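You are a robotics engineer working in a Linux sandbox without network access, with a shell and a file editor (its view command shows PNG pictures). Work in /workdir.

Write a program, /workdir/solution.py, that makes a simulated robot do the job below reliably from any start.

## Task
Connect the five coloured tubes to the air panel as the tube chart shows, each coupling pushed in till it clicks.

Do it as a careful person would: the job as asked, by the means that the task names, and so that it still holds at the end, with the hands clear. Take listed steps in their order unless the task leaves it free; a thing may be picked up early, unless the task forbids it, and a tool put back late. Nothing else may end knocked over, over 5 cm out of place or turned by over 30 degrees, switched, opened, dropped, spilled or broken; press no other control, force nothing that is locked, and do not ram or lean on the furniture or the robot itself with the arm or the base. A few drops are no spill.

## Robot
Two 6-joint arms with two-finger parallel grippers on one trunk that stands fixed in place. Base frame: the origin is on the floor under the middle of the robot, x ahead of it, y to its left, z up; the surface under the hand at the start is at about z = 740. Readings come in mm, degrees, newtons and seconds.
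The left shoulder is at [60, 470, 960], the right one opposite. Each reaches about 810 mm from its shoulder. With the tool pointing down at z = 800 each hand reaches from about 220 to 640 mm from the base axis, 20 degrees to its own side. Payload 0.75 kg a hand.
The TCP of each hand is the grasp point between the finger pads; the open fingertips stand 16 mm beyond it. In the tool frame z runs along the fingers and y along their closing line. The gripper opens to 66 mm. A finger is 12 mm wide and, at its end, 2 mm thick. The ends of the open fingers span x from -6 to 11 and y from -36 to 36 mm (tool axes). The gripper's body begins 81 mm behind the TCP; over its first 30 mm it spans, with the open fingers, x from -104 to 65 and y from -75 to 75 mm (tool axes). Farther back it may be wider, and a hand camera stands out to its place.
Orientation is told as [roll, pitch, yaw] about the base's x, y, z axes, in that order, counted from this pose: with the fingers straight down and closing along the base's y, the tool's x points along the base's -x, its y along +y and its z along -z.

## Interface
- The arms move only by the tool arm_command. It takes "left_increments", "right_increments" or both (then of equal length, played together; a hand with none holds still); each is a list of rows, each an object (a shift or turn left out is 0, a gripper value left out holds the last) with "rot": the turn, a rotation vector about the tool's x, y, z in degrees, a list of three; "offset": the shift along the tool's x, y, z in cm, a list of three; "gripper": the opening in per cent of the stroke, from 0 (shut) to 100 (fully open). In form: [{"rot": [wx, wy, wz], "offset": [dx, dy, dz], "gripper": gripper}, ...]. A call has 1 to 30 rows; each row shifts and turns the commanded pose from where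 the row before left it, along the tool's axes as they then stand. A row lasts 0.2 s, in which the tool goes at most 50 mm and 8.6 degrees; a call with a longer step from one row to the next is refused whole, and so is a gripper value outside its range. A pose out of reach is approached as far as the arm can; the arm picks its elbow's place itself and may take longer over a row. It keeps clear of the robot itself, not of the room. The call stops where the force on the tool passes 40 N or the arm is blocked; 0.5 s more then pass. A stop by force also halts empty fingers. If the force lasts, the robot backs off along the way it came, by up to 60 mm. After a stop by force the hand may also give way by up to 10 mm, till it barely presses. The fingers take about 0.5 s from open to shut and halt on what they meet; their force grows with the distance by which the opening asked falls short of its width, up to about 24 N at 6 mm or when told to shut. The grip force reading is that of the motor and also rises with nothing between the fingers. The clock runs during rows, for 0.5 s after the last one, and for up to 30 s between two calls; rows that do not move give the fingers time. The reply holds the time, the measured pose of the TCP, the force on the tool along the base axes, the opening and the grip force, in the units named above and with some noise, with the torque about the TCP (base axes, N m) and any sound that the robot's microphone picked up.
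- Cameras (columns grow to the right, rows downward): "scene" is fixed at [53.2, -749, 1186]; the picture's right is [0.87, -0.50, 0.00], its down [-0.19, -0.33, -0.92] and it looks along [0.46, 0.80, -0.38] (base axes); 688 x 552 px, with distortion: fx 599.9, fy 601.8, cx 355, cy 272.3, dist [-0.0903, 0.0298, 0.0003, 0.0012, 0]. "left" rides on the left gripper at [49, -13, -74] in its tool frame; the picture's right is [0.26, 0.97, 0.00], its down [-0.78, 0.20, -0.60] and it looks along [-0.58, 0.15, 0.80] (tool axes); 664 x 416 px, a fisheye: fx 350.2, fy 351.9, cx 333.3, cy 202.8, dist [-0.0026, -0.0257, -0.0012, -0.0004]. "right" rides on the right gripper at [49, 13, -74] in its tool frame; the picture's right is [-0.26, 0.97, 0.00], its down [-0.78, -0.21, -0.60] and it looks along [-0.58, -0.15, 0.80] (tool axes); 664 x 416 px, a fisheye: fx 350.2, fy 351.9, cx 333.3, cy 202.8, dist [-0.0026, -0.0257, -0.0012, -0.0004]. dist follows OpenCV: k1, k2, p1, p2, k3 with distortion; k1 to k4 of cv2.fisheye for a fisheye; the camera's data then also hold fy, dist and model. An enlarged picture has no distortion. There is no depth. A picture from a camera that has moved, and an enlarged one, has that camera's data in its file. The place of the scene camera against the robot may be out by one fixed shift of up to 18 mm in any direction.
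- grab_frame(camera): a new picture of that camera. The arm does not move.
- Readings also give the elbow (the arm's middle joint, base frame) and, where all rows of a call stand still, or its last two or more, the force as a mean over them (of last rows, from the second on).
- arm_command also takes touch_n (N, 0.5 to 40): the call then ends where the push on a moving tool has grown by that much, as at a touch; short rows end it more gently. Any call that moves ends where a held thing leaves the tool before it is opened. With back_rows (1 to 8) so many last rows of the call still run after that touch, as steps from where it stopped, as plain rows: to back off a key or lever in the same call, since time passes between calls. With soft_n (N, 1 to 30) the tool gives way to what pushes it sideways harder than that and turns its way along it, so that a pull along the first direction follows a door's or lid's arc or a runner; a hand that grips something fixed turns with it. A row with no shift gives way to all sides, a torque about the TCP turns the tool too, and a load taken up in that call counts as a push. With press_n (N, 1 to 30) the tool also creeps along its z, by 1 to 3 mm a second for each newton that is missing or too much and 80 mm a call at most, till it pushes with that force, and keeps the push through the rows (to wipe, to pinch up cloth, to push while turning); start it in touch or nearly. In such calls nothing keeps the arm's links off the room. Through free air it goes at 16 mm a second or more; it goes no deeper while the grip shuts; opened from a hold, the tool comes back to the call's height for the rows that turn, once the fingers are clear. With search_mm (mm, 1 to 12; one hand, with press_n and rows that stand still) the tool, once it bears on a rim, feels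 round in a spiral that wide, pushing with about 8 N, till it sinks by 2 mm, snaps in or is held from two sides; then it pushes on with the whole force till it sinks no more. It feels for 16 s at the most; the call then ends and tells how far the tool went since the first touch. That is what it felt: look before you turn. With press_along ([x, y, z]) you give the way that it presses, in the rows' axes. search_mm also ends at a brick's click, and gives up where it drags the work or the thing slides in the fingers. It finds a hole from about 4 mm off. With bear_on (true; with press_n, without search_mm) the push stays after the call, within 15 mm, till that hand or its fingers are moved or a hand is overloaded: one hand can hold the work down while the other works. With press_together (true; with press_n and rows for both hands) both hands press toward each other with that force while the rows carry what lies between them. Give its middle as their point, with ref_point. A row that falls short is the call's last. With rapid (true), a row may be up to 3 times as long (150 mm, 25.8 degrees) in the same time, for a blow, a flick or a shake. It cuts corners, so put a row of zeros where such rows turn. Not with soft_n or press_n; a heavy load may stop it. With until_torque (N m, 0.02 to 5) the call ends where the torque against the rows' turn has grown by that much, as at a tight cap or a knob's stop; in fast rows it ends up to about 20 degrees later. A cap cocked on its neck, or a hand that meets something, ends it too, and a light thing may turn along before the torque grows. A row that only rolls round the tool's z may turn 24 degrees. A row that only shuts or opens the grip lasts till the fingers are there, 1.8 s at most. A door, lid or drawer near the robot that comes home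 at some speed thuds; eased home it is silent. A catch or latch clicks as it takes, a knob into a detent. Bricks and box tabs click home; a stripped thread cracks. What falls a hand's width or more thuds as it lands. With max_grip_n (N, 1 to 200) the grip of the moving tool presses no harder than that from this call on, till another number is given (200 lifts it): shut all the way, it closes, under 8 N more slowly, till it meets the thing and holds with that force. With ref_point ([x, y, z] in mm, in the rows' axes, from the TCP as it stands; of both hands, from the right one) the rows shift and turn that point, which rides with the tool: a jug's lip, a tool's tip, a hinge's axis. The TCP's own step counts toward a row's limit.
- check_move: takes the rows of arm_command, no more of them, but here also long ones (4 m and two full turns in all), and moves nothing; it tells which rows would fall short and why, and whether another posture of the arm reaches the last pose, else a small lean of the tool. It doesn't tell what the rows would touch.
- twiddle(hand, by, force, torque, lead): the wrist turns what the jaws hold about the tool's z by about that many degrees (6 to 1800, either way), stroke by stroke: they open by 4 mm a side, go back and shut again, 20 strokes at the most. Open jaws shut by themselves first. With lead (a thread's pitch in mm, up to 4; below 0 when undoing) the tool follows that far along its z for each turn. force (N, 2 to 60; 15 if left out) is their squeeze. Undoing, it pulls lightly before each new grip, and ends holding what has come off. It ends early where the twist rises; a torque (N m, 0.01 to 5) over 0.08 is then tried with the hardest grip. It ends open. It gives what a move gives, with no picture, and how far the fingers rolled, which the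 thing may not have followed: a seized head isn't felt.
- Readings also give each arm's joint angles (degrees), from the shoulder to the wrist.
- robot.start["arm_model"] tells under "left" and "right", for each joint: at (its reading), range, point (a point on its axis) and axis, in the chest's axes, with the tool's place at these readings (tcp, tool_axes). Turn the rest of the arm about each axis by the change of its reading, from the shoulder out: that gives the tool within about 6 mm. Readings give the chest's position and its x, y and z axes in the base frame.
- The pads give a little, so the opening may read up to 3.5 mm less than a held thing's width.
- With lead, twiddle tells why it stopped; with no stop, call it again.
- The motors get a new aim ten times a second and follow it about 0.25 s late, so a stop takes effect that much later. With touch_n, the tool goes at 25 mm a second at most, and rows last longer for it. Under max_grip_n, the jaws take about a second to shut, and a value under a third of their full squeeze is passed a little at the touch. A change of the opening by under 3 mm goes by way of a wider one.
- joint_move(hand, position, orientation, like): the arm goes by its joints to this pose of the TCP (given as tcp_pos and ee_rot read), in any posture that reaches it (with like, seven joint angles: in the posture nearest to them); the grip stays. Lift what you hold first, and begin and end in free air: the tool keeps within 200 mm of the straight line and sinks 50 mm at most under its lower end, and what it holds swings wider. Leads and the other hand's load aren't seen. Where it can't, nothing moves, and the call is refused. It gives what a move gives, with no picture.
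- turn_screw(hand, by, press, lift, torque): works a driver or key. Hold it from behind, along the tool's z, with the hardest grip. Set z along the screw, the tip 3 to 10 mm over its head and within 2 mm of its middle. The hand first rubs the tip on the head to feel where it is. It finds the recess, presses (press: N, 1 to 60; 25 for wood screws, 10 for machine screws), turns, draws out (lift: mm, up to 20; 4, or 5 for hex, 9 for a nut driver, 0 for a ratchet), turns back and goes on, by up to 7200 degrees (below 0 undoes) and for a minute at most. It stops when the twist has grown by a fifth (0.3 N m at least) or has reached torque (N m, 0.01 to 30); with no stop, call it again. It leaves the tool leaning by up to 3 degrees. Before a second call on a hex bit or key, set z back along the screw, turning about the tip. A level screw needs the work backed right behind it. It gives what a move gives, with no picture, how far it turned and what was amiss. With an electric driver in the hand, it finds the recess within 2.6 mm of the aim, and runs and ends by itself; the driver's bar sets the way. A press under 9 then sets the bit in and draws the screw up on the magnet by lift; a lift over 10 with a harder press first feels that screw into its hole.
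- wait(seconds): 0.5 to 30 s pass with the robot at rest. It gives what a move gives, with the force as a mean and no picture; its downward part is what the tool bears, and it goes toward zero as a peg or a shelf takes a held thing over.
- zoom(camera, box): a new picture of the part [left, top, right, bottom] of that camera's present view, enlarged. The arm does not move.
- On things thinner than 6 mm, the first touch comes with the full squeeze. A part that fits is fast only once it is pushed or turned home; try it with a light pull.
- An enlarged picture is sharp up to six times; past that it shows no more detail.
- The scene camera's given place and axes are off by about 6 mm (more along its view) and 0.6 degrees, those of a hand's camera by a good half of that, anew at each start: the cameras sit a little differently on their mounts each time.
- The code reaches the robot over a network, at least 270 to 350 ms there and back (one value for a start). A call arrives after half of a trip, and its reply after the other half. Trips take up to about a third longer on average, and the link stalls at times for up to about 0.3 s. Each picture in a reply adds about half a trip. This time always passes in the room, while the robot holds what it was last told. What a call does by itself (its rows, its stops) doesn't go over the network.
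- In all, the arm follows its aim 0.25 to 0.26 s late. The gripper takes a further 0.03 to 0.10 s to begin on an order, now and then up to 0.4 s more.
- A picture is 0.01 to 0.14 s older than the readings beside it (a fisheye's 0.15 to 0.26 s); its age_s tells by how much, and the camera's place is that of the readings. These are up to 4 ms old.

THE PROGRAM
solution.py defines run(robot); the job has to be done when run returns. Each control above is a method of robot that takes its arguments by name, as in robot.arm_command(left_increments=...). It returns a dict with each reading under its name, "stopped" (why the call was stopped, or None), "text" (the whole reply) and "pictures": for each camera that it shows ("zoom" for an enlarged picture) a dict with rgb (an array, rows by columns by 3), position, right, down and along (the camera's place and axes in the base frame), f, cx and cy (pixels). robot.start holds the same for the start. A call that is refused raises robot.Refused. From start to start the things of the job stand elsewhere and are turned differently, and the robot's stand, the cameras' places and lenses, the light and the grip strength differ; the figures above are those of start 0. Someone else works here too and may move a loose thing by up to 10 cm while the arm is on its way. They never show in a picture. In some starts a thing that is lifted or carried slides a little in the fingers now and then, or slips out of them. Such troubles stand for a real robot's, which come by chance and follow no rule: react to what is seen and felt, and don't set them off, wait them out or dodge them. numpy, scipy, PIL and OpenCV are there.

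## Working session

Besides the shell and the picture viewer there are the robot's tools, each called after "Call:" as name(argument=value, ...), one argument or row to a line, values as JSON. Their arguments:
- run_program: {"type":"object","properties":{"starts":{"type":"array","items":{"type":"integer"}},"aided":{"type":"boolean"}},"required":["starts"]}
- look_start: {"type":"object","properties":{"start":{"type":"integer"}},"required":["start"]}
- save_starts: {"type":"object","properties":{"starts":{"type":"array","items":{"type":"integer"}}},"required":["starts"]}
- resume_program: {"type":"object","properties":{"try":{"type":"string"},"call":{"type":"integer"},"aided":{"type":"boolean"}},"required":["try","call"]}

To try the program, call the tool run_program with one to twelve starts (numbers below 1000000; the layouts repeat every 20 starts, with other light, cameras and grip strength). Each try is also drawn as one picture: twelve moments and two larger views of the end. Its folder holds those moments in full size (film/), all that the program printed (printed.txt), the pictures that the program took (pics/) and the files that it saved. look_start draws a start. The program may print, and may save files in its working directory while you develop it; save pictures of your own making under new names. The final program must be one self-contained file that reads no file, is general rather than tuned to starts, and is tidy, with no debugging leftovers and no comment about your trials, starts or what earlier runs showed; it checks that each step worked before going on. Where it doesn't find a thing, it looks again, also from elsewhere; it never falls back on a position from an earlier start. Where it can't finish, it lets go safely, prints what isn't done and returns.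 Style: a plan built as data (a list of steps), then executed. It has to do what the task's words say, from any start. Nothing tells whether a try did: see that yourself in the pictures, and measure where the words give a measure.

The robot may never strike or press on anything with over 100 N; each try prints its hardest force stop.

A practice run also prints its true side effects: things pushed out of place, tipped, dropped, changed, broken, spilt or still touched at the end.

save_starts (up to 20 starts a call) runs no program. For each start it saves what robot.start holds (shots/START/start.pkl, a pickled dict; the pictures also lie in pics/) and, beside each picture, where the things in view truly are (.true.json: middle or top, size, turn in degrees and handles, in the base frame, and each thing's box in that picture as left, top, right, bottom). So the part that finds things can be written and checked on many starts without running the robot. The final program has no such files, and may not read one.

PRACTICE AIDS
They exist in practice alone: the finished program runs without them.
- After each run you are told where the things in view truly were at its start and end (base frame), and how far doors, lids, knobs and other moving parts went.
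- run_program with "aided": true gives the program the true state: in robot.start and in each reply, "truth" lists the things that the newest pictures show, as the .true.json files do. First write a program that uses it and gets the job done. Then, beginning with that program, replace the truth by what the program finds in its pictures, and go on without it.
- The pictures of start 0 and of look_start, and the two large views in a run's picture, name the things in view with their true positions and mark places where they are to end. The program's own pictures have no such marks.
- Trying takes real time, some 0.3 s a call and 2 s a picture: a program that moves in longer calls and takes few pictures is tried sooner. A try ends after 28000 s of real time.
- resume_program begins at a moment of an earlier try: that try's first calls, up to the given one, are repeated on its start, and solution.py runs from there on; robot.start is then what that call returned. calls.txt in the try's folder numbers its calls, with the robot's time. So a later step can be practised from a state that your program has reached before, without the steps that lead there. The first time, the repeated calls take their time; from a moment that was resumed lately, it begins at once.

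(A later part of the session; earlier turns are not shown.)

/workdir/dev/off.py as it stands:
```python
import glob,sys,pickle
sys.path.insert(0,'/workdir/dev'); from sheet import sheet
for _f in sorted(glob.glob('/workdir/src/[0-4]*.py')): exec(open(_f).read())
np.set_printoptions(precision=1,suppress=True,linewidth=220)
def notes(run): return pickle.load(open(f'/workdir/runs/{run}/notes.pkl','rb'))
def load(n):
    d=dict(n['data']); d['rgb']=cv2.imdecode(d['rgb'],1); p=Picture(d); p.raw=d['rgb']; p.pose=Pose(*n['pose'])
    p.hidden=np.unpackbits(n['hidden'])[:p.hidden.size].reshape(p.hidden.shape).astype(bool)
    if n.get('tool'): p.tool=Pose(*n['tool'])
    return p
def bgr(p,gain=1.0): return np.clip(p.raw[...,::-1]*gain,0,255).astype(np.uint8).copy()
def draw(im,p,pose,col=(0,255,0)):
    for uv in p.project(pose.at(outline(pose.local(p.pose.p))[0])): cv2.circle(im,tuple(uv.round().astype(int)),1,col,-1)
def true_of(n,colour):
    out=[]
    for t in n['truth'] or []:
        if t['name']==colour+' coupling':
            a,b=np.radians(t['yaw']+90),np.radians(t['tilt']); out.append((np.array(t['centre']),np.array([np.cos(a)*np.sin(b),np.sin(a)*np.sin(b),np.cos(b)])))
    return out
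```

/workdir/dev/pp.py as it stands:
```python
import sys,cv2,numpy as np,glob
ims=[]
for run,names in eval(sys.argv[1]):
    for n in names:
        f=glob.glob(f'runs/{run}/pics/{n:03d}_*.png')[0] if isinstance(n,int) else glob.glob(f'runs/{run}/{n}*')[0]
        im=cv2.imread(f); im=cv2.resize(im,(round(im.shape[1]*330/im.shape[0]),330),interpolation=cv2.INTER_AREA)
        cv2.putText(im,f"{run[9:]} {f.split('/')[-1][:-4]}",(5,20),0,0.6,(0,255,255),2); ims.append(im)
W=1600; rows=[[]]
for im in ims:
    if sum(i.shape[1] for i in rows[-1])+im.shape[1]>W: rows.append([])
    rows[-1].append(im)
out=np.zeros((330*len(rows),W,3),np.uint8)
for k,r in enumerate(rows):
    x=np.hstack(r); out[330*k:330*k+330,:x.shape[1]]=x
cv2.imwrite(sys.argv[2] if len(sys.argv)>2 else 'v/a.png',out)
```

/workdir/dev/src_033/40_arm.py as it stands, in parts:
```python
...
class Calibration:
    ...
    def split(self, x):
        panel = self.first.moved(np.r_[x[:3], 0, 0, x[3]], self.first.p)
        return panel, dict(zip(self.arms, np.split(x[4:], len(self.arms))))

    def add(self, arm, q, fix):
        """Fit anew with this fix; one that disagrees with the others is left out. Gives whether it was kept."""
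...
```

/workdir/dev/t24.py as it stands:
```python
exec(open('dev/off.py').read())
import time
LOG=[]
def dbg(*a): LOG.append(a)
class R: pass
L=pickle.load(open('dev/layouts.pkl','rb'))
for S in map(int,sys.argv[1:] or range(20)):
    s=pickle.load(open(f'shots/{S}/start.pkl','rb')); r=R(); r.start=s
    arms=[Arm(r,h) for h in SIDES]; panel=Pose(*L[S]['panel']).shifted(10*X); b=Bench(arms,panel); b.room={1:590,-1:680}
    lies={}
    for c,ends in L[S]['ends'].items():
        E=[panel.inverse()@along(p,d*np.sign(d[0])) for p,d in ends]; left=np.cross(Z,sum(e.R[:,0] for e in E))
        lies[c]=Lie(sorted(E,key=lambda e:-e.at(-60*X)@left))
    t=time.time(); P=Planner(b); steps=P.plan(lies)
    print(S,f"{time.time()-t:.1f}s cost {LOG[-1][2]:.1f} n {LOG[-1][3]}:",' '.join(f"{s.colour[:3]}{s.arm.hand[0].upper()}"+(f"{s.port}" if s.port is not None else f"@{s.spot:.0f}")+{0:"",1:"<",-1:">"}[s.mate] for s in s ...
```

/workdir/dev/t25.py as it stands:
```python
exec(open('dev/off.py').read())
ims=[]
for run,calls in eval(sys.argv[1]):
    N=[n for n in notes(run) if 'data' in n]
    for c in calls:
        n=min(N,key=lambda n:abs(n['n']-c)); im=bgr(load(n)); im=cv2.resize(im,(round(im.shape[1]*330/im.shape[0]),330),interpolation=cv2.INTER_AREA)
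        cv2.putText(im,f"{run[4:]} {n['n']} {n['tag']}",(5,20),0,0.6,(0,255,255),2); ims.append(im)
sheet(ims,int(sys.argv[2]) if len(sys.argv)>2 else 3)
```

Call:
run_program(
  starts=[200410,200451,200492,200533,200574,200615,200656,200697,200738,200779],
)

```text
start 200410: the program ran to its end; ended at 996 s after 573 calls; force stops 0; side effects: none; picture: runs/034_start200410/film.png
truly, at the start (base frame, mm): blue tube middle [348.0, 34.0, 744.0]; blue coupling middle [437.0, 97.0, 748.0], turned -76.0 degrees; blue coupling middle [456.0, 19.0, 748.0], turned -76.0 degrees; yellow tube middle [324.0, -164.0, 747.0]; yellow coupling middle [418.0, -108.0, 749.0], turned -80.0 degrees; yellow coupling middle [431.0, -193.0, 748.0], turned -84.0 degrees; green tube middle [409.0, 232.0, 744.0]; green coupling middle [517.0, 219.0, 748.0], turned -118.0 degrees; green coupling middle [479.0, 149.0, 748.0], turned -118.0 degrees; red tube middle [370.0, -359.0, 744.0]; red coupling middle [474.0, -392.0, 748.0], turned -129.0 degrees; red coupling middle [423.0, -454.0, 748.0], turned -129.0 degrees; black tube middle [381.0, -97.0, 744.0]; black coupling middle [480.0, -45.0, 748.0], turned -83.0 degrees; black coupling middle [484.0, -126.0, 748.0], turned -82.0 degrees
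truly, at the end (base frame, mm): blue tube middle [439.0, 92.0, 769.0]; blue coupling middle [538.0, 148.0, 780.0], turned -90.0 degrees; blue coupling middle [538.0, 37.0, 780.0], turned -90.0 degrees; yellow tube middle [439.0, 36.0, 768.0]; yellow coupling middle [538.0, 92.0, 780.0], turned -89.0 degrees; yellow coupling middle [538.0, -18.0, 780.0], turned -89.0 degrees; green tube middle [443.0, -155.0, 770.0]; green coupling middle [538.0, -73.0, 780.0], turned -90.0 degrees; green coupling middle [538.0, -237.0, 780.0], turned -91.0 degrees; red tube middle [453.0, -214.0, 777.0]; red coupling middle [538.0, -292.0, 780.0], turned -91.0 degrees; red coupling middle [538.0, -128.0, 780.0], turned -87.0 degrees; black tube middle [444.0, -263.0, 763.0]; black coupling middle [538.0, -183.0, 780.0], turned -90.0 degrees; black coupling middle [537.0, -347.0, 780.0], turned -92.0 degrees
black tube: clicked into COUNTER IN
black tube: clicked into MIXER OUT
yellow tube: clicked into DRYER OUT
yellow tube: clicked into FILTER IN
blue tube: clicked into AIR OUT
blue tube: clicked into DRYER IN
green tube: clicked into METER IN
green tube: clicked into FILTER OUT
red tube: clicked into METER OUT
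red tube: clicked into MIXER IN
All five tubes are connected.

start 200451: the program ran to its end; ended at 823 s after 509 calls; force stops 0; side effects: none; picture: runs/034_start200451/film.png
truly, at the start (base frame, mm): blue tube middle [438.0, 266.0, 751.0]; blue coupling middle [523.0, 191.0, 749.0], turned -153.0 degrees; blue coupling middle [429.0, 154.0, 749.0], turned -162.0 degrees; yellow tube middle [397.0, -12.0, 744.0]; yellow coupling middle [505.0, -1.0, 748.0], turned -106.0 degrees; yellow coupling middle [483.0, -78.0, 748.0], turned -106.0 degrees; green tube middle [397.0, 276.0, 744.0]; green coupling middle [455.0, 364.0, 748.0], turned -57.0 degrees; green coupling middle [504.0, 303.0, 748.0], turned -56.0 degrees; red tube middle [333.0, -167.0, 744.0]; red coupling middle [442.0, -159.0, 748.0], turned -108.0 degrees; red coupling middle [417.0, -235.0, 748.0], turned -108.0 degrees; black tube middle [347.0, 59.0, 746.0]; black coupling middle [456.0, 47.0, 748.0], turned -117.0 degrees; black coupling middle [418.0, -21.0, 749.0], turned -116.0 degrees
truly, at the end (base frame, mm): blue tube middle [438.0, 193.0, 767.0]; blue coupling middle [537.0, 248.0, 780.0], turned -90.0 degrees; blue coupling middle [538.0, 138.0, 780.0], turned -90.0 degrees; yellow tube middle [438.0, 138.0, 768.0]; yellow coupling middle [537.0, 193.0, 780.0], turned -90.0 degrees; yellow coupling middle [538.0, 83.0, 780.0], turned -90.0 degrees; green tube middle [443.0, -55.0, 771.0]; green coupling middle [538.0, 27.0, 780.0], turned -89.0 degrees; green coupling middle [538.0, -137.0, 780.0], turned -91.0 degrees; red tube middle [443.0, -110.0, 768.0]; red coupling middle [538.0, -27.0, 780.0], turned -90.0 degrees; red coupling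 middle [538.0, -192.0, 780.0], turned -90.0 degrees; black tube middle [454.0, -164.0, 772.0]; black coupling middle [538.0, -246.0, 780.0], turned -92.0 degrees; black coupling middle [538.0, -83.0, 780.0], turned -89.0 degrees
blue tube: clicked into DRYER IN
blue tube: clicked into AIR OUT
yellow tube: clicked into DRYER OUT
yellow tube: clicked into FILTER IN
green tube: clicked into METER IN
green tube: clicked into FILTER OUT
red tube: clicked into METER OUT
red tube: clicked into MIXER IN
black tube: clicked into COUNTER IN
black tube: clicked into MIXER OUT
All five tubes are connected.

start 200492: the program ran to its end; ended at 798 s after 526 calls; force stops 0; side effects: none; picture: runs/034_start200492/film.png
truly, at the start (base frame, mm): blue tube middle [392.0, 104.0, 744.0]; blue coupling middle [476.0, 174.0, 748.0], turned -72.0 degrees; blue coupling middle [501.0, 98.0, 748.0], turned -72.0 degrees; yellow tube middle [381.0, -158.0, 744.0]; yellow coupling middle [478.0, -108.0, 748.0], turned -84.0 degrees; yellow coupling middle [486.0, -187.0, 748.0], turned -84.0 degrees; green tube middle [435.0, 303.0, 744.0]; green coupling middle [498.0, 392.0, 748.0], turned -57.0 degrees; green coupling middle [542.0, 325.0, 748.0], turned -57.0 degrees; red tube middle [421.0, -383.0, 744.0]; red coupling middle [511.0, -322.0, 748.0], turned -77.0 degrees; red coupling middle [529.0, -400.0, 748.0], turned -77.0 degrees; black tube middle [355.0, -3.0, 744.0]; black coupling middle [455.0, 39.0, 748.0], turned -89.0 degrees; black coupling middle [456.0, -41.0, 748.0], turned -89.0 degrees; tube chart middle [773.0, -64.0, 903.0], turned -90.0 degrees
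truly, at the end (base frame, mm): blue tube middle [439.0, 193.0, 769.0]; blue coupling middle [538.0, 247.0, 780.0], turned -90.0 degrees; blue coupling middle [538.0, 137.0, 780.0], turned -90.0 degrees; yellow tube middle [438.0, 138.0, 771.0]; yellow coupling middle [538.0, 192.0, 780.0], turned -90.0 degrees; yellow coupling middle [538.0, 82.0, 780.0], turned -90.0 degrees; green tube middle [443.0, -55.0, 764.0]; green coupling middle [538.0, 27.0, 780.0], turned -89.0 degrees; green coupling middle [538.0, -137.0, 780.0], turned -91.0 degrees; red tube middle [454.0, -114.0, 780.0]; red coupling middle [538.0, -192.0, 780.0], turned -92.0 degrees; red coupling middle [538.0, -28.0, 780.0], turned -89.0 degrees; black tube middle [443.0, -164.0, 768.0]; black coupling middle [538.0, -83.0, 780.0], turned -88.0 degrees; black coupling middle [538.0, -247.0, 780.0], turned -91.0 degrees
blue tube: clicked into DRYER IN
blue tube: clicked into AIR OUT
yellow tube: clicked into DRYER OUT
yellow tube: clicked into FILTER IN
green tube: clicked into FILTER OUT
green tube: clicked into METER IN
black tube: clicked into MIXER OUT
black tube: clicked into COUNTER IN
red tube: clicked into METER OUT
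red tube: clicked into MIXER IN
All five tubes are connected.

start 200533: the program ran to its end; ended at 877 s after 538 calls; force stops 0; side effects: none; picture: runs/034_start200533/film.png
truly, at the start (base frame, mm): blue tube middle [262.0, 2.0, 744.0]; blue coupling middle [365.0, 39.0, 748.0], turned -92.0 degrees; blue coupling middle [363.0, -41.0, 748.0], turned -91.0 degrees; yellow tube middle [313.0, -220.0, 744.0]; yellow coupling middle [402.0, -157.0, 748.0], turned -76.0 degrees; yellow coupling middle [421.0, -234.0, 748.0], turned -76.0 degrees; green tube middle [308.0, 279.0, 744.0]; green coupling middle [414.0, 300.0, 748.0], turned -100.0 degrees; green coupling middle [400.0, 222.0, 748.0], turned -100.0 degrees; red tube middle [284.0, -404.0, 744.0]; red coupling middle [372.0, -340.0, 748.0], turned -75.0 degrees; red coupling middle [392.0, -417.0, 748.0], turned -75.0 degrees; black tube middle [345.0, 3.0, 749.0]; black coupling middle [448.0, 24.0, 748.0], turned -102.0 degrees; black coupling middle [433.0, -55.0, 748.0], turned -101.0 degrees; tube chart middle [756.0, -5.0, 903.0], turned -91.0 degrees
truly, at the end (base frame, mm): blue tube middle [388.0, 143.0, 769.0]; blue coupling middle [488.0, 197.0, 780.0], turned -90.0 degrees; blue coupling middle [488.0, 88.0, 780.0], turned -90.0 degrees; yellow tube middle [389.0, 87.0, 770.0]; yellow coupling middle [488.0, 142.0, 780.0], turned -90.0 degrees; yellow coupling middle [488.0, 32.0, 780.0], turned -89.0 degrees; green tube middle [393.0, -105.0, 767.0]; green coupling middle [488.0, -23.0, 780.0], turned -89.0 degrees; green coupling middle [488.0, -187.0, 780.0], turned -92.0 degrees; red tube middle [392.0, -160.0, 771.0]; red coupling middle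 [488.0, -78.0, 780.0], turned -89.0 degrees; red coupling middle [488.0, -242.0, 780.0], turned -91.0 degrees; black tube middle [404.0, -214.0, 774.0]; black coupling middle [487.0, -297.0, 780.0], turned -92.0 degrees; black coupling middle [488.0, -133.0, 780.0], turned -89.0 degrees
blue tube: clicked into DRYER IN
blue tube: clicked into AIR OUT
yellow tube: clicked into DRYER OUT
yellow tube: clicked into FILTER IN
green tube: clicked into METER IN
green tube: clicked into FILTER OUT
red tube: clicked into METER OUT
red tube: clicked into MIXER IN
black tube: clicked into COUNTER IN
black tube: clicked into MIXER OUT
All five tubes are connected.

start 200574: the program ran to its end; ended at 896 s after 559 calls; force stops 0; side effects: none; picture: runs/034_start200574/film.png
truly, at the start (base frame, mm): blue tube middle [277.0, 40.0, 747.0]; blue coupling middle [381.0, 83.0, 748.0], turned -90.0 degrees; blue coupling middle [374.0, -19.0, 749.0], turned -100.0 degrees; yellow tube middle [385.0, -134.0, 744.0]; yellow coupling middle [478.0, -77.0, 748.0], turned -80.0 degrees; yellow coupling middle [492.0, -156.0, 748.0], turned -80.0 degrees; green tube middle [400.0, 308.0, 744.0]; green coupling middle [503.0, 345.0, 748.0], turned -92.0 degrees; green coupling middle [500.0, 265.0, 748.0], turned -92.0 degrees; red tube middle [433.0, -377.0, 744.0]; red coupling middle [514.0, -304.0, 748.0], turned -70.0 degrees; red coupling middle [542.0, -379.0, 748.0], turned -70.0 degrees; black tube middle [339.0, 4.0, 744.0]; black coupling middle [440.0, 44.0, 748.0], turned -91.0 degrees; black coupling middle [439.0, -36.0, 748.0], turned -89.0 degrees
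truly, at the end (base frame, mm): blue tube middle [438.0, 194.0, 769.0]; blue coupling middle [538.0, 248.0, 780.0], turned -90.0 degrees; blue coupling middle [538.0, 138.0, 780.0], turned -91.0 degrees; yellow tube middle [437.0, 138.0, 771.0]; yellow coupling middle [538.0, 193.0, 780.0], turned -90.0 degrees; yellow coupling middle [537.0, 83.0, 780.0], turned -90.0 degrees; green tube middle [443.0, -54.0, 766.0]; green coupling middle [538.0, 27.0, 780.0], turned -89.0 degrees; green coupling middle [537.0, -137.0, 780.0], turned -91.0 degrees; red tube middle [454.0, -114.0, 780.0]; red coupling middle [537.0, -191.0, 780.0], turned -92.0 degrees; red coupling middle [538.0, -28.0, 780.0], turned -88.0 degrees; black tube middle [443.0, -162.0, 767.0]; black coupling middle [538.0, -83.0, 780.0], turned -89.0 degrees; black coupling middle [538.0, -247.0, 780.0], turned -91.0 degrees
blue tube: clicked into DRYER IN
blue tube: clicked into AIR OUT
yellow tube: clicked into DRYER OUT
yellow tube: clicked into FILTER IN
green tube: clicked into METER IN
green tube: clicked into FILTER OUT
black tube: clicked into MIXER OUT
black tube: clicked into COUNTER IN
red tube: clicked into METER OUT
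red tube: clicked into MIXER IN
All five tubes are connected.

start 200615: the program ran to its end; ended at 1445 s after 880 calls; force stops 0; side effects: none; picture: runs/034_start200615/film.png
truly, at the start (base frame, mm): blue tube middle [321.0, 74.0, 744.0]; blue coupling middle [380.0, 166.0, 748.0], turned -55.0 degrees; blue coupling middle [428.0, 99.0, 748.0], turned -55.0 degrees; yellow tube middle [337.0, -211.0, 744.0]; yellow coupling middle [399.0, -122.0, 748.0], turned -56.0 degrees; yellow coupling middle [444.0, -188.0, 748.0], turned -56.0 degrees; green tube middle [278.0, 315.0, 744.0]; green coupling middle [384.0, 340.0, 748.0], turned -98.0 degrees; green coupling middle [372.0, 261.0, 748.0], turned -98.0 degrees; red tube middle [316.0, -327.0, 744.0]; red coupling middle [412.0, -275.0, 748.0], turned -83.0 degrees; red coupling middle [421.0, -354.0, 748.0], turned -83.0 degrees; black tube middle [305.0, -76.0, 749.0]; black coupling middle [400.0, -58.0, 750.0], turned 118.0 degrees; black coupling middle [399.0, -83.0, 749.0], turned 69.0 degrees; tube chart middle [748.0, 44.0, 903.0], turned -81.0 degrees
truly, at the end (base frame, mm): blue tube middle [389.0, 192.0, 767.0]; blue coupling middle [488.0, 247.0, 780.0], turned -89.0 degrees; blue coupling middle [488.0, 137.0, 780.0], turned -90.0 degrees; yellow tube middle [388.0, 137.0, 769.0]; yellow coupling middle [487.0, 192.0, 780.0], turned -89.0 degrees; yellow coupling middle [488.0, 82.0, 780.0], turned -90.0 degrees; green tube middle [350.0, 5.0, 754.0]; green coupling middle [488.0, 27.0, 780.0], turned -90.0 degrees; green coupling middle [341.0, -129.0, 748.0], turned -163.0 degrees; red tube middle [393.0, -110.0, 768.0]; red coupling middle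 [488.0, -28.0, 780.0], turned -89.0 degrees; red coupling middle [488.0, -192.0, 780.0], turned -90.0 degrees; black tube middle [392.0, -165.0, 774.0]; black coupling middle [488.0, -247.0, 780.0], turned 89.0 degrees; black coupling middle [487.0, -83.0, 779.0], turned 90.0 degrees
blue tube: clicked into DRYER IN
blue tube: clicked into AIR OUT
yellow tube: clicked into DRYER OUT
yellow tube: clicked into FILTER IN
red tube: clicked into MIXER IN
red tube: clicked into METER OUT
green tube: clicked into FILTER OUT
green tube: another tube is in the fingers' way
green tube: the coupling is not where it seemed to be
green tube: the coupling is not where it seemed to be
green tube: no loose end was found
black tube: clicked into COUNTER IN
green tube: the hand has no room at the coupling
green tube: no loose end was found
black tube: clicked into MIXER OUT
green tube: the coupling is not where it seemed to be
green tube: the tube offers no hold
green tube: no loose end was found
green tube: the coupling is not where it seemed to be
green tube: no loose end was found
green tube: no loose end was found
Not done: green tube to METER IN

start 200656: the program ran to its end; ended at 1003 s after 614 calls; force stops 0; side effects: none; picture: runs/034_start200656/film.png
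truly, at the start (base frame, mm): blue tube middle [293.0, 91.0, 744.0]; blue coupling middle [393.0, 135.0, 748.0], turned -88.0 degrees; blue coupling middle [396.0, 55.0, 748.0], turned -87.0 degrees; yellow tube middle [296.0, -216.0, 749.0]; yellow coupling middle [393.0, -205.0, 750.0], turned 113.0 degrees; yellow coupling middle [390.0, -230.0, 749.0], turned 65.0 degrees; green tube middle [371.0, 291.0, 744.0]; green coupling middle [480.0, 290.0, 748.0], turned -112.0 degrees; green coupling middle [450.0, 216.0, 748.0], turned -112.0 degrees; red tube middle [348.0, -291.0, 744.0]; red coupling middle [455.0, -275.0, 748.0], turned -103.0 degrees; red coupling middle [437.0, -352.0, 748.0], turned -103.0 degrees; black tube middle [315.0, -94.0, 744.0]; black coupling middle [398.0, -28.0, 748.0], turned -73.0 degrees; black coupling middle [421.0, -89.0, 748.0], turned -66.0 degrees; tube chart middle [736.0, 34.0, 903.0], turned -89.0 degrees
truly, at the end (base frame, mm): blue tube middle [388.0, 142.0, 768.0]; blue coupling middle [487.0, 197.0, 780.0], turned -90.0 degrees; blue coupling middle [488.0, 88.0, 780.0], turned -90.0 degrees; yellow tube middle [402.0, 79.0, 778.0]; yellow coupling middle [488.0, 142.0, 780.0], turned 91.0 degrees; yellow coupling middle [488.0, 33.0, 780.0], turned 88.0 degrees; green tube middle [393.0, -104.0, 768.0]; green coupling middle [488.0, -23.0, 780.0], turned -89.0 degrees; green coupling middle [488.0, -187.0, 780.0], turned -91.0 degrees; red tube middle [392.0, -160.0, 770.0]; red coupling middle [488.0, -78.0, 780.0], turned -90.0 degrees; red coupling middle [488.0, -242.0, 780.0], turned -90.0 degrees; black tube middle [404.0, -216.0, 772.0]; black coupling middle [488.0, -297.0, 780.0], turned -93.0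 degrees; black coupling middle [488.0, -133.0, 780.0], turned -88.0 degrees
blue tube: clicked into AIR OUT
blue tube: clicked into DRYER IN
yellow tube: the hand has no room at the coupling
yellow tube: clicked into DRYER OUT
yellow tube: clicked into FILTER IN
green tube: clicked into FILTER OUT
green tube: clicked into METER IN
red tube: clicked into METER OUT
red tube: clicked into MIXER IN
black tube: clicked into COUNTER IN
black tube: clicked into MIXER OUT
All five tubes are connected.

start 200697: the program ran to its end; ended at 937 s after 571 calls; force stops 0; side effects: none; picture: runs/034_start200697/film.png
truly, at the start (base frame, mm): blue tube middle [383.0, 42.0, 744.0]; blue coupling middle [482.0, 88.0, 748.0], turned -86.0 degrees; blue coupling middle [487.0, 9.0, 748.0], turned -86.0 degrees; yellow tube middle [340.0, -243.0, 744.0]; yellow coupling middle [441.0, -203.0, 748.0], turned -90.0 degrees; yellow coupling middle [441.0, -283.0, 748.0], turned -90.0 degrees; green tube middle [338.0, 174.0, 744.0]; green coupling middle [435.0, 224.0, 748.0], turned -84.0 degrees; green coupling middle [443.0, 144.0, 748.0], turned -84.0 degrees; red tube middle [298.0, -406.0, 744.0]; red coupling middle [381.0, -335.0, 748.0], turned -71.0 degrees; red coupling middle [406.0, -411.0, 748.0], turned -71.0 degrees; black tube middle [352.0, -82.0, 744.0]; black coupling middle [460.0, -72.0, 748.0], turned -106.0 degrees; black coupling middle [438.0, -148.0, 748.0], turned -106.0 degrees; tube chart middle [790.0, -237.0, 903.0], turned -97.0 degrees
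truly, at the end (base frame, mm): blue tube middle [438.0, 93.0, 769.0]; blue coupling middle [538.0, 147.0, 780.0], turned -90.0 degrees; blue coupling middle [538.0, 37.0, 780.0], turned -90.0 degrees; yellow tube middle [438.0, 38.0, 770.0]; yellow coupling middle [538.0, 92.0, 780.0], turned -89.0 degrees; yellow coupling middle [538.0, -18.0, 780.0], turned -90.0 degrees; green tube middle [443.0, -155.0, 770.0]; green coupling middle [538.0, -73.0, 780.0], turned -89.0 degrees; green coupling middle [538.0, -237.0, 780.0], turned -91.0 degrees; red tube middle [442.0, -209.0, 768.0]; red coupling middle [538.0, -128.0, 780.0], turned -90.0 degrees; red coupling middle [537.0, -292.0, 780.0], turned -91.0 degrees; black tube middle [455.0, -264.0, 772.0]; black coupling middle [538.0, -347.0, 780.0], turned -92.0 degrees; black coupling middle [538.0, -183.0, 780.0], turned -88.0 degrees
blue tube: clicked into DRYER IN
blue tube: clicked into AIR OUT
yellow tube: clicked into DRYER OUT
yellow tube: clicked into FILTER IN
green tube: clicked into METER IN
green tube: clicked into FILTER OUT
red tube: clicked into METER OUT
red tube: clicked into MIXER IN
black tube: clicked into COUNTER IN
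black tube: clicked into MIXER OUT
All five tubes are connected.

start 200738: the program ran to its end; ended at 886 s after 548 calls; force stops 0; side effects: none; picture: runs/034_start200738/film.png
truly, at the start (base frame, mm): blue tube middle [366.0, 13.0, 744.0]; blue coupling middle [459.0, 70.0, 748.0], turned -80.0 degrees; blue coupling middle [472.0, -9.0, 748.0], turned -80.0 degrees; yellow tube middle [331.0, -352.0, 745.0]; yellow coupling middle [390.0, -262.0, 748.0], turned -55.0 degrees; yellow coupling middle [437.0, -325.0, 748.0], turned -54.0 degrees; green tube middle [431.0, 191.0, 744.0]; green coupling middle [521.0, 251.0, 748.0], turned -78.0 degrees; green coupling middle [538.0, 173.0, 748.0], turned -78.0 degrees; red tube middle [322.0, -513.0, 744.0]; red coupling middle [394.0, -430.0, 748.0], turned -62.0 degrees; red coupling middle [431.0, -501.0, 748.0], turned -62.0 degrees; black tube middle [391.0, -243.0, 744.0]; black coupling middle [471.0, -170.0, 748.0], turned -69.0 degrees; black coupling middle [499.0, -245.0, 748.0], turned -69.0 degrees
truly, at the end (base frame, mm): blue tube middle [450.0, 42.0, 774.0]; blue coupling middle [538.0, -12.0, 780.0], turned -91.0 degrees; blue coupling middle [537.0, 97.0, 780.0], turned -88.0 degrees; yellow tube middle [439.0, -13.0, 765.0]; yellow coupling middle [538.0, 43.0, 780.0], turned -91.0 degrees; yellow coupling middle [538.0, -68.0, 780.0], turned -90.0 degrees; green tube middle [443.0, -207.0, 767.0]; green coupling middle [538.0, -123.0, 780.0], turned -89.0 degrees; green coupling middle [538.0, -287.0, 780.0], turned -91.0 degrees; red tube middle [454.0, -255.0, 780.0]; red coupling middle [537.0, -342.0, 780.0], turned -92.0 degrees; red coupling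 middle [538.0, -178.0, 780.0], turned -88.0 degrees; black tube middle [443.0, -315.0, 765.0]; black coupling middle [537.0, -233.0, 780.0], turned -89.0 degrees; black coupling middle [538.0, -397.0, 780.0], turned -91.0 degrees
black tube: clicked into MIXER OUT
black tube: clicked into COUNTER IN
green tube: clicked into METER IN
green tube: clicked into FILTER OUT
red tube: clicked into MIXER IN
red tube: clicked into METER OUT
yellow tube: clicked into FILTER IN
yellow tube: clicked into DRYER OUT
blue tube: clicked into DRYER IN
blue tube: clicked into AIR OUT
All five tubes are connected.

start 200779: the program ran to its end; ended at 876 s after 524 calls; force stops 0; side effects: none; picture: runs/034_start200779/film.png
truly, at the start (base frame, mm): blue tube middle [299.0, 187.0, 744.0]; blue coupling middle [403.0, 221.0, 748.0], turned -93.0 degrees; blue coupling middle [398.0, 141.0, 748.0], turned -93.0 degrees; yellow tube middle [295.0, -173.0, 744.0]; yellow coupling middle [366.0, -105.0, 748.0], turned -67.0 degrees; yellow coupling middle [381.0, -121.0, 748.0], turned -39.0 degrees; green tube middle [346.0, 338.0, 744.0]; green coupling middle [439.0, 394.0, 748.0], turned -81.0 degrees; green coupling middle [452.0, 315.0, 748.0], turned -81.0 degrees; red tube middle [338.0, -280.0, 744.0]; red coupling middle [443.0, -266.0, 748.0], turned -105.0 degrees; red coupling middle [431.0, -338.0, 748.0], turned -101.0 degrees; black tube middle [333.0, -21.0, 744.0]; black coupling middle [425.0, 37.0, 748.0], turned -80.0 degrees; black coupling middle [439.0, -42.0, 748.0], turned -80.0 degrees
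truly, at the end (base frame, mm): blue tube middle [388.0, 192.0, 768.0]; blue coupling middle [488.0, 247.0, 780.0], turned -89.0 degrees; blue coupling middle [488.0, 137.0, 780.0], turned -90.0 degrees; yellow tube middle [388.0, 138.0, 771.0]; yellow coupling middle [487.0, 192.0, 780.0], turned -90.0 degrees; yellow coupling middle [488.0, 82.0, 780.0], turned -90.0 degrees; green tube middle [393.0, -55.0, 768.0]; green coupling middle [488.0, 27.0, 780.0], turned -89.0 degrees; green coupling middle [488.0, -137.0, 780.0], turned -90.0 degrees; red tube middle [393.0, -109.0, 770.0]; red coupling middle [488.0, -28.0, 780.0], turned -89.0 degrees; red coupling middle [488.0, -192.0, 780.0], turned -91.0 degrees; black tube middle [404.0, -166.0, 772.0]; black coupling middle [488.0, -247.0, 780.0], turned -91.0 degrees; black coupling middle [488.0, -83.0, 780.0], turned -89.0 degrees
blue tube: clicked into DRYER IN
blue tube: clicked into AIR OUT
yellow tube: clicked into DRYER OUT
yellow tube: clicked into FILTER IN
red tube: clicked into MIXER IN
red tube: clicked into METER OUT
green tube: clicked into FILTER OUT
green tube: clicked into METER IN
black tube: clicked into COUNTER IN
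black tube: clicked into MIXER OUT
All five tubes are connected.
```

```bash
cd /workdir; ls runs/034_start200615/pics | grep png | sed 's/.png//' | tr '\n' ' ' | cut -c500-2600; echo; grep "PLAN" runs/032_start100515/dbg.txt runs/029_start*/dbg.txt | grep -E "100515" | cut -c1-200
```

```text
83_left 285_zoom 287_zoom 298_zoom 322_left 325_right 328_right 330_zoom 332_zoom 344_zoom 368_right 370_zoom 372_zoom 383_zoom 409_right 412_left 414_zoom 416_zoom 428_zoom 452_right 454_right 456_right 458_zoom 460_zoom 463_right 465_right 467_right 469_right 484_right 486_right 488_right 490_zoom 492_zoom 496_right 498_right 500_right 502_zoom 504_zoom 507_right 509_right 511_right 513_right 515_right 517_right 519_right 522_right 524_right 527_left 530_right 533_left 536_right 538_right 541_left 543_left 547_right 550_left 552_left 554_left 556_left 558_left 561_right 563_zoom 565_zoom 577_zoom 602_right 604_right 606_right 609_right 611_right 613_right 615_right 617_right 619_right 622_left 624_left 627_right 629_right 632_left 634_left 636_left 640_right 642_right 644_right 647_left 649_left 652_right 654_right 657_left 659_left 662_right 664_right 666_right 668_zoom 670_zoom 681_zoom 704_zoom 706_zoom 708_zoom 713_zoom 715_zoom 718_left 720_left 722_left 724_left 726_left 728_left 731_zoom 734_right 736_right 738_right 740_right 742_right 744_right 746_right 748_right 751_right 754_left 756_left 759_right 761_right 764_left 766_left 768_left 771_right 773_right 775_right 778_left 780_left 783_right 785_right 789_left 791_left 794_right 796_right 798_zoom 800_zoom 802_zoom 806_zoom 808_zoom 811_left 813_left 815_left 817_left 819_left 821_left 824_zoom 828_right 830_right 832_right 834_right 836_right 838_right 840_right 842_right 844_right 847_left 849_left 852_right 854_right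 857_left 859_left 861_left 864_right 866_right 870_left 872_left 874_left 876_left 878_zoom 880_zoom 882_zoom 886_zoom 888_zoom 891_right 893_right 895_right 897_right 899_right 901_right 903_right 905_right 907_right 910_left 912_left 916_right 918_right 921_left 923_left 925_left 928_right 930_right 933_left 935_left 937_left 939_left 

runs/032_start100515/dbg.txt:[54] PLAN [] blaR@-520< yelR@-80< bluL0> bluL2 yelL1> yelL3 redR5> redR8 greL4> greR7 blaR9> blaR6
runs/032_start100515/dbg.txt:[83] PLAN [] yelR@-60> bluL0> bluL2 yelL1> yelL3 redR5> redR8 greL4> greR7 blaR9> blaR6
runs/032_start100515/dbg.txt:[108] PLAN [] bluL0> bluL2 yelL1> yelL3 redR5> redR8 greL4> greR7 blaR9> blaR6
runs/032_start100515/dbg.txt:[193] PLAN [] yelL1> yelL3 redR5> redR8 greL4> greR7 blaR9> blaR6
runs/032_start100515/dbg.txt:[278] PLAN [] redR5> redR8 greL4> greR7 blaR9> blaR6
runs/032_start100515/dbg.txt:[359] PLAN [] greL4> greR7 blaR9> blaR6
runs/032_start100515/dbg.txt:[465] PLAN [] blaR9> blaR6
```

View /workdir/runs/034_start200615/film.png

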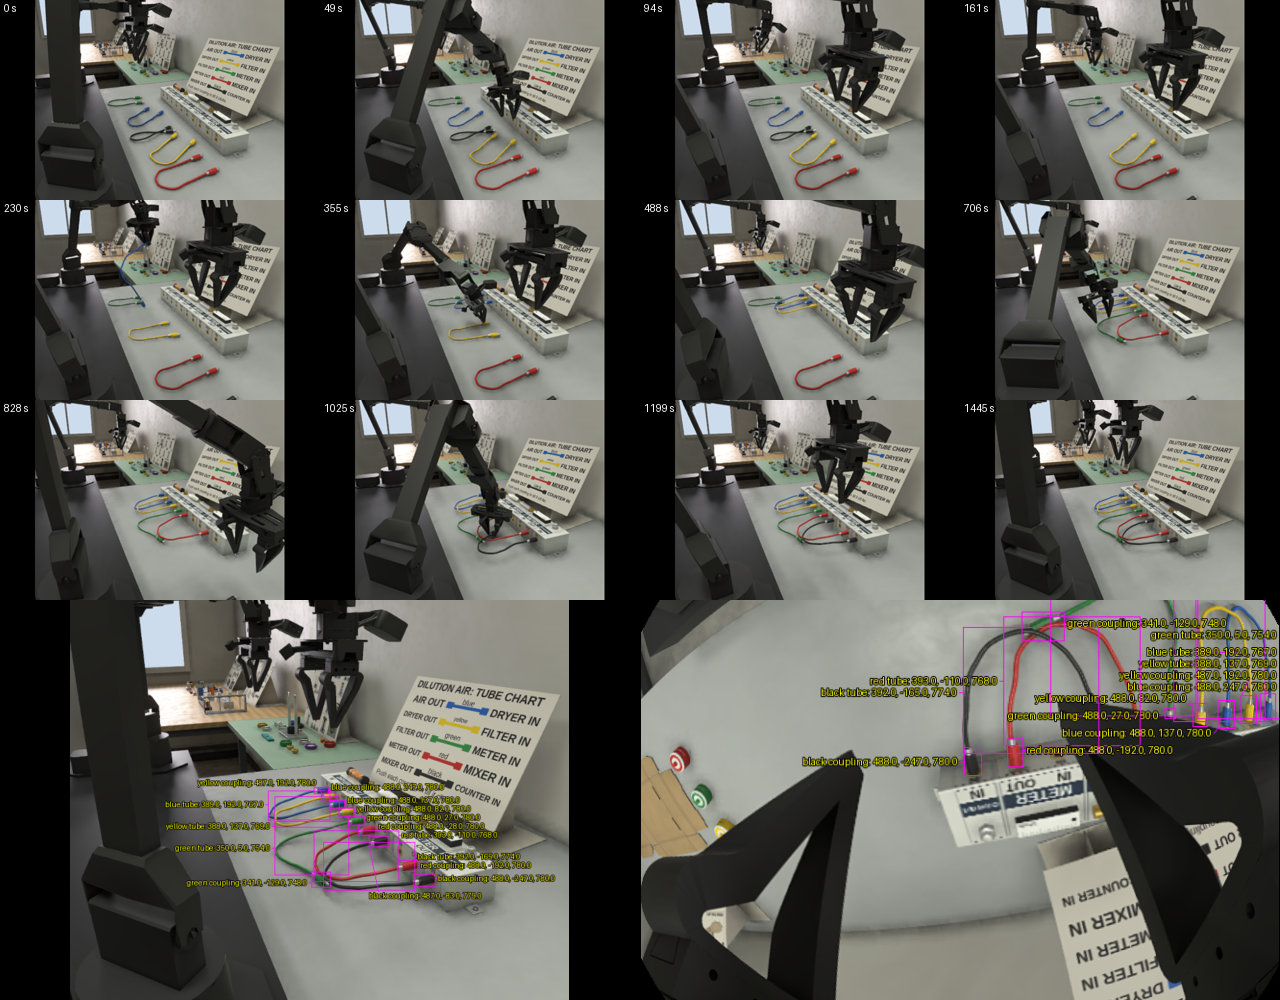

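```bash
cd /workdir && python3 dev/pp.py "[('034_start200615',[452,458,460,463,469,484,488,490,492,502,504,507])]" v/a.png; python3 dev/t25.py "[('032_start100515',[403,405,407,412,425])]" 3 && cp v/a.png v/b.png; python3 dev/pp.py "[('034_start200615',[452,458,460,463,469,484,488,490,492,502,504,507])]" v/a.png
```

```text
(no output)
```

View /workdir/v/a.png

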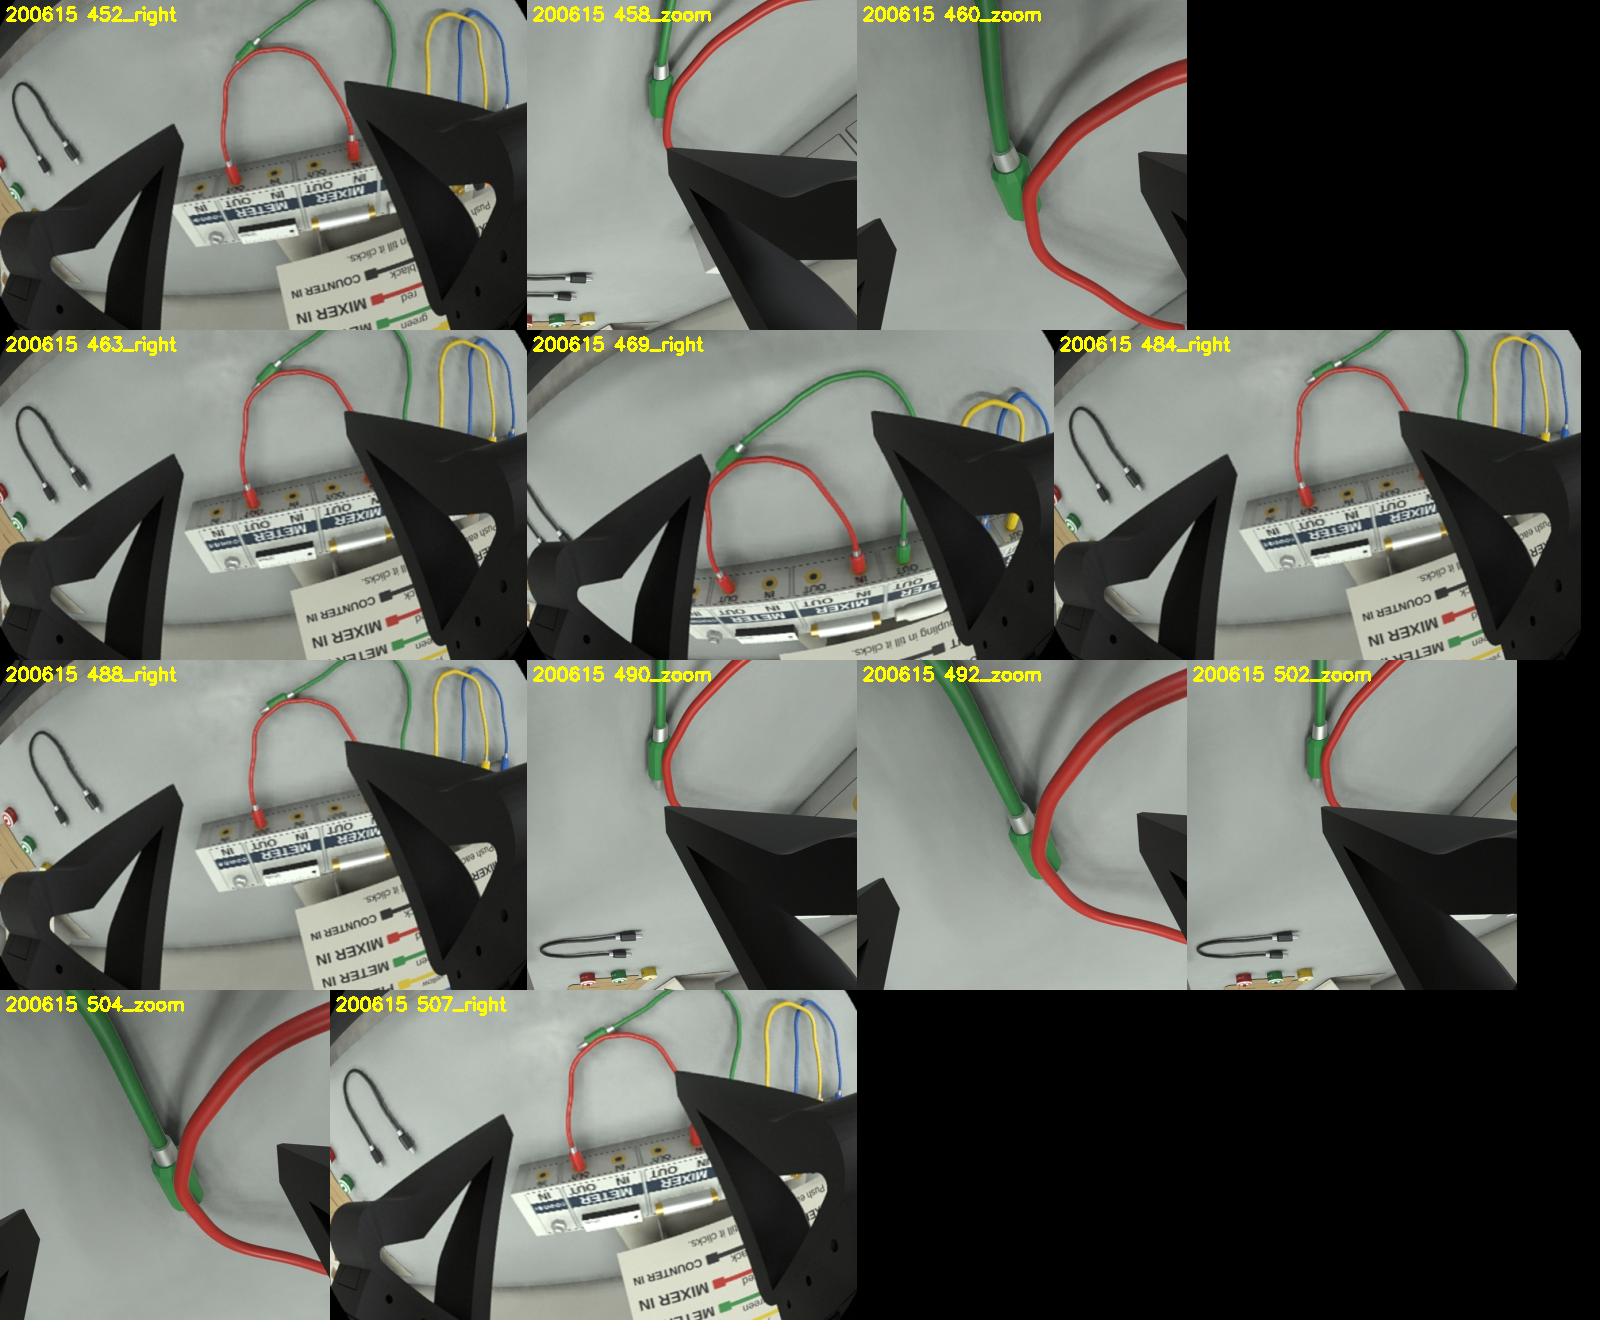

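```bash
cd /workdir && cat > dev/t37.py <<'E'
import re,glob,sys,numpy as np,collections
rows=collections.defaultdict(list)
PAIRS=[(0,2),(1,3),(4,7),(5,8),(6,9)]
for f in sorted(sum([glob.glob(f'runs/{p}_*/dbg.txt') for p in sys.argv[1:]],[])):
    first={}; seated=set(); last=None
    for l in open(f):
        m=re.search(r'MOVE (\w+) (\w+) \[([^\]]*)\] (-?\d+) port (\w+) spot (\S+) mate (-?\d)',l)
        if m:
            c,h,p,hd,port,spot,mate=m.groups(); p=np.array(p.split(),float); mate=int(mate)
            last=(c,port)
            if port!='None' and mate: first[c]=(int(port),mate,h,frozenset(seated))
            elif mate==0 and c in first:
                pt,mt,h0,s=first.pop(c); y=(4.5-pt)*55; L=y+mt*135
                inside=tuple(a for a in PAIRS if s.issuperset(a) and (4.5-a[1])*55-20<L<(4.5-a[0])*55+20)
                rows[(inside,c,pt,mt,h0[0])].append((f[5:].split('/')[0].replace('_start','/'),p[0],mt*(p[1]-y),mt*int(hd)))
        if 'push True' in l and last and last[1]!='None': seated.add(int(last[1]))
for k,v in sorted(rows.items()):
    print(k,' '.join(f"({a:.0f},{b:.0f},{c})" +(f"[{n}]" if a<-110 else '') for n,a,b,c in sorted(v,key=lambda r:r[1])))
E
python3 dev/t37.py 028 029 032; echo; python3 dev/t37.py 020 021 022 023 | grep -v "^(()"; python3 dev/t24.py
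```

```text
((), 'black', 6, -1, 'r') (-86,137,40) (-68,132,31) (-66,129,31) (-64,127,30)
((), 'black', 9, -1, 'r') (-111,149,52)[028/341] (-90,136,42) (-87,140,42) (-85,134,39) (-79,134,40) (-72,131,33) (-64,127,29) (-63,127,28) (-63,126,29) (-61,125,28) (-61,125,30) (-60,122,26) (-58,121,26) (-58,120,25) (-57,122,27) (-56,120,26) (-50,118,24)
((), 'black', 9, 1, 'r') (-68,128,31)
((), 'blue', 0, -1, 'l') (-88,139,43) (-83,133,39) (-73,134,37) (-71,133,36) (-68,130,32) (-68,129,31) (-66,128,33) (-65,127,31) (-63,126,30) (-60,124,28) (-54,118,24)
((), 'blue', 0, 1, 'l') (-64,129,30)
((), 'blue', 2, 1, 'l') (-105,148,49) (-98,146,46) (-96,137,42) (-92,145,46) (-92,145,45) (-90,142,44) (-74,139,36) (-66,130,31) (-64,132,31)
((), 'green', 4, -1, 'r') (-94,143,44) (-93,144,44) (-63,127,30) (-59,122,26) (-58,123,28) (-58,122,28) (-57,121,26)
((), 'green', 7, 1, 'r') (-109,153,54) (-93,141,45) (-92,140,44) (-90,139,43) (-90,139,43) (-84,133,39) (-76,129,35) (-62,122,28)
((), 'red', 5, -1, 'r') (-87,135,40) (-84,136,41) (-69,130,33) (-64,127,30) (-63,128,30)
((), 'red', 5, 1, 'r') (-71,129,34) (-67,127,31) (-62,123,28)
((), 'red', 8, -1, 'r') (-95,145,46) (-63,130,30)
((), 'red', 8, 1, 'r') (-90,141,44) (-85,138,41)
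((), 'yellow', 1, -1, 'l') (-96,141,44) (-81,134,38) (-80,138,41) (-78,131,37) (-75,134,38) (-72,134,35) (-71,133,32) (-70,133,34) (-69,130,32) (-68,131,32) (-66,130,31) (-66,127,30) (-65,127,34) (-65,128,31) (-56,117,24) (-48,114,24) (-41,113,31) (-38,100,23)
((), 'yellow', 1, 1, 'l') (-72,131,35)
((), 'yellow', 3, 1, 'r') (-96,144,46) (-56,118,25)
(((0, 2),), 'yellow', 3, 1, 'r') (-122,154,57)[028/2225]
(((1, 3),), 'blue', 0, -1, 'l') (-73,130,34)
(((4, 7),), 'red', 8, 1, 'r') (-152,93,58)[032/161] (-152,93,54)[032/176] (-150,92,39)[032/167] (-112,154,55)[028/341] (-106,149,49) (-82,134,37) (-75,143,33) (-72,141,32) (-67,136,31) (-66,136,29)
(((5, 8),), 'green', 4, -1, 'l') (-136,159,65)[032/100515] (-131,156,61)[028/89319] (-120,161,59)[029/146] (-119,153,56)[029/44435] (-108,155,52) (-107,148,51) (-98,151,49)

(((0, 2),), 'yellow', 3, 1, 'r') (-67,129,31) (-66,127,31)
(((4, 7),), 'red', 8, 1, 'r') (-138,81,47)[022/111] (-86,136,40) (-79,134,37) (-78,132,36) (-74,132,35) (-70,129,34) (-70,128,34) (-65,120,29) (-58,120,25)
(((5, 8),), 'green', 4, -1, 'l') (-64,128,32) (-63,126,30)
0 2.8s cost 9.2 n 159: bluL0> bluL2 yelL1> yelL3 blaR@-520< greL@-20> greR7< greR4 redR8< redR5 blaR9> blaR6
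1 4.3s cost 11.5 n 1356: bluL@320< blaR@-520< greL@80> greR7< greR4 yelR@140< yelL3< yelL1 bluL2< bluL0 redR8< redR5 blaR9> blaR6
2 3.3s cost 10.6 n 367: blaR@-520< bluL0> bluL2 yelR@0> yelL1> yelL3 greL@-20> greR7< greR4 redR8< redR5 blaR9> blaR6
3 2.8s cost 10.0 n 139: bluL0> bluL2 blaR@-520> yelR@20> yelL1> yelL3 greL@-20> greR7< greR4 blaR6> blaR9 redR8> redR5
4 3.4s cost 8.9 n 237: bluL0> bluL2 yelL1> yelL3 blaR@-520< greL4> greR7 redR8< redR5 blaR9> blaR6
5 3.9s cost 9.7 n 432: bluL@380< yelR@-520< blaR6> blaR9 greR7< greR4 redR5< redR8 yelR3< yelL1 bluL2< bluL0
6 3.6s cost 10.6 n 515: blaL@40< blaR@-340< bluL0> bluL2 yelL1> yelL3 redR8< redR5 greL4> greR7 blaR9> blaR6
7 9.7s cost 11.5 n 4194: blaR@-300> greL@60> greR@-520< bluL0> bluL2 yelR@20> yelL1> yelR3 redR5> redR8 greR4> greR7 blaR9> blaR6
8 5.9s cost 11.2 n 1349: redR@-520> bluL0> bluL2 blaR@-300> yelR@20> yelL1> yelL3 greL@-20> greR4> greR7 blaR6> blaR9 redR8> redR5
9 3.1s cost 10.5 n 263: bluL0> bluL2 blaR@-520> yelR@20> yelL1> yelL3 greL@-20> greR7< greR4 blaR6> blaR9 redR8> redR5
10 4.0s cost 10.4 n 254: bluL0> bluL2 blaR@-520< yelR@20> yelL1> yelL3 greL@-20> greR4> greR7 redR8< redR5 blaR9> blaR6
11 3.0s cost 8.5 n 140: bluL0> bluL2 blaR@-520< yelL1> yelL3 redR8< redR5 greL4> greR7 blaR9> blaR6
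12 3.4s cost 8.9 n 98: bluL0> bluL2 blaR@-520< yelR@-60> yelL1> yelL3 greL4> greR7 blaR6> blaR9 redR8> redR5
13 4.4s cost 10.3 n 218: blaR@-520< bluL0> bluL2 yelR@-20> yelL1> yelL3 greL@-40> greR7< greR4 blaR6> blaR9 redR8> redR5
14 4.6s cost 9.5 n 174: bluL0> bluL2 blaR@-520< yelR@-40< yelL1> yelL3 greL4> greR7 blaR6> blaR9 redR8> redR5
15 4.1s cost 9.8 n 253: bluL0> bluL2 yelR@20< yelL1> yelL3 blaR@-520< redR5> redR8 greL4> greR7 blaR9> blaR6
16 5.3s cost 9.5 n 306: blaR@-520< yelR@-40< bluL0> bluL2 yelL1> yelL3 redR5> redR8 greL4> greR7 blaR9> blaR6
17 3.7s cost 10.8 n 293: bluL0> bluL2 blaR@-520< yelR@20> yelL1> yelL3 greL@-20> greR4> greR7 redR8< redR5 blaR9> blaR6
18 6.9s cost 10.4 n 1228: bluR@-520< greL@100> yelR@240< blaR6> blaR9 greR7< greR4 redR5< redR8 yelR3< yelL1 bluR2< bluL0
19 4.2s cost 9.2 n 204: bluL2< bluL0 blaR@-520< yelR@-60> yelL1> yelL3 redR5> redR8 greL4> greR7 blaR9> blaR6
```

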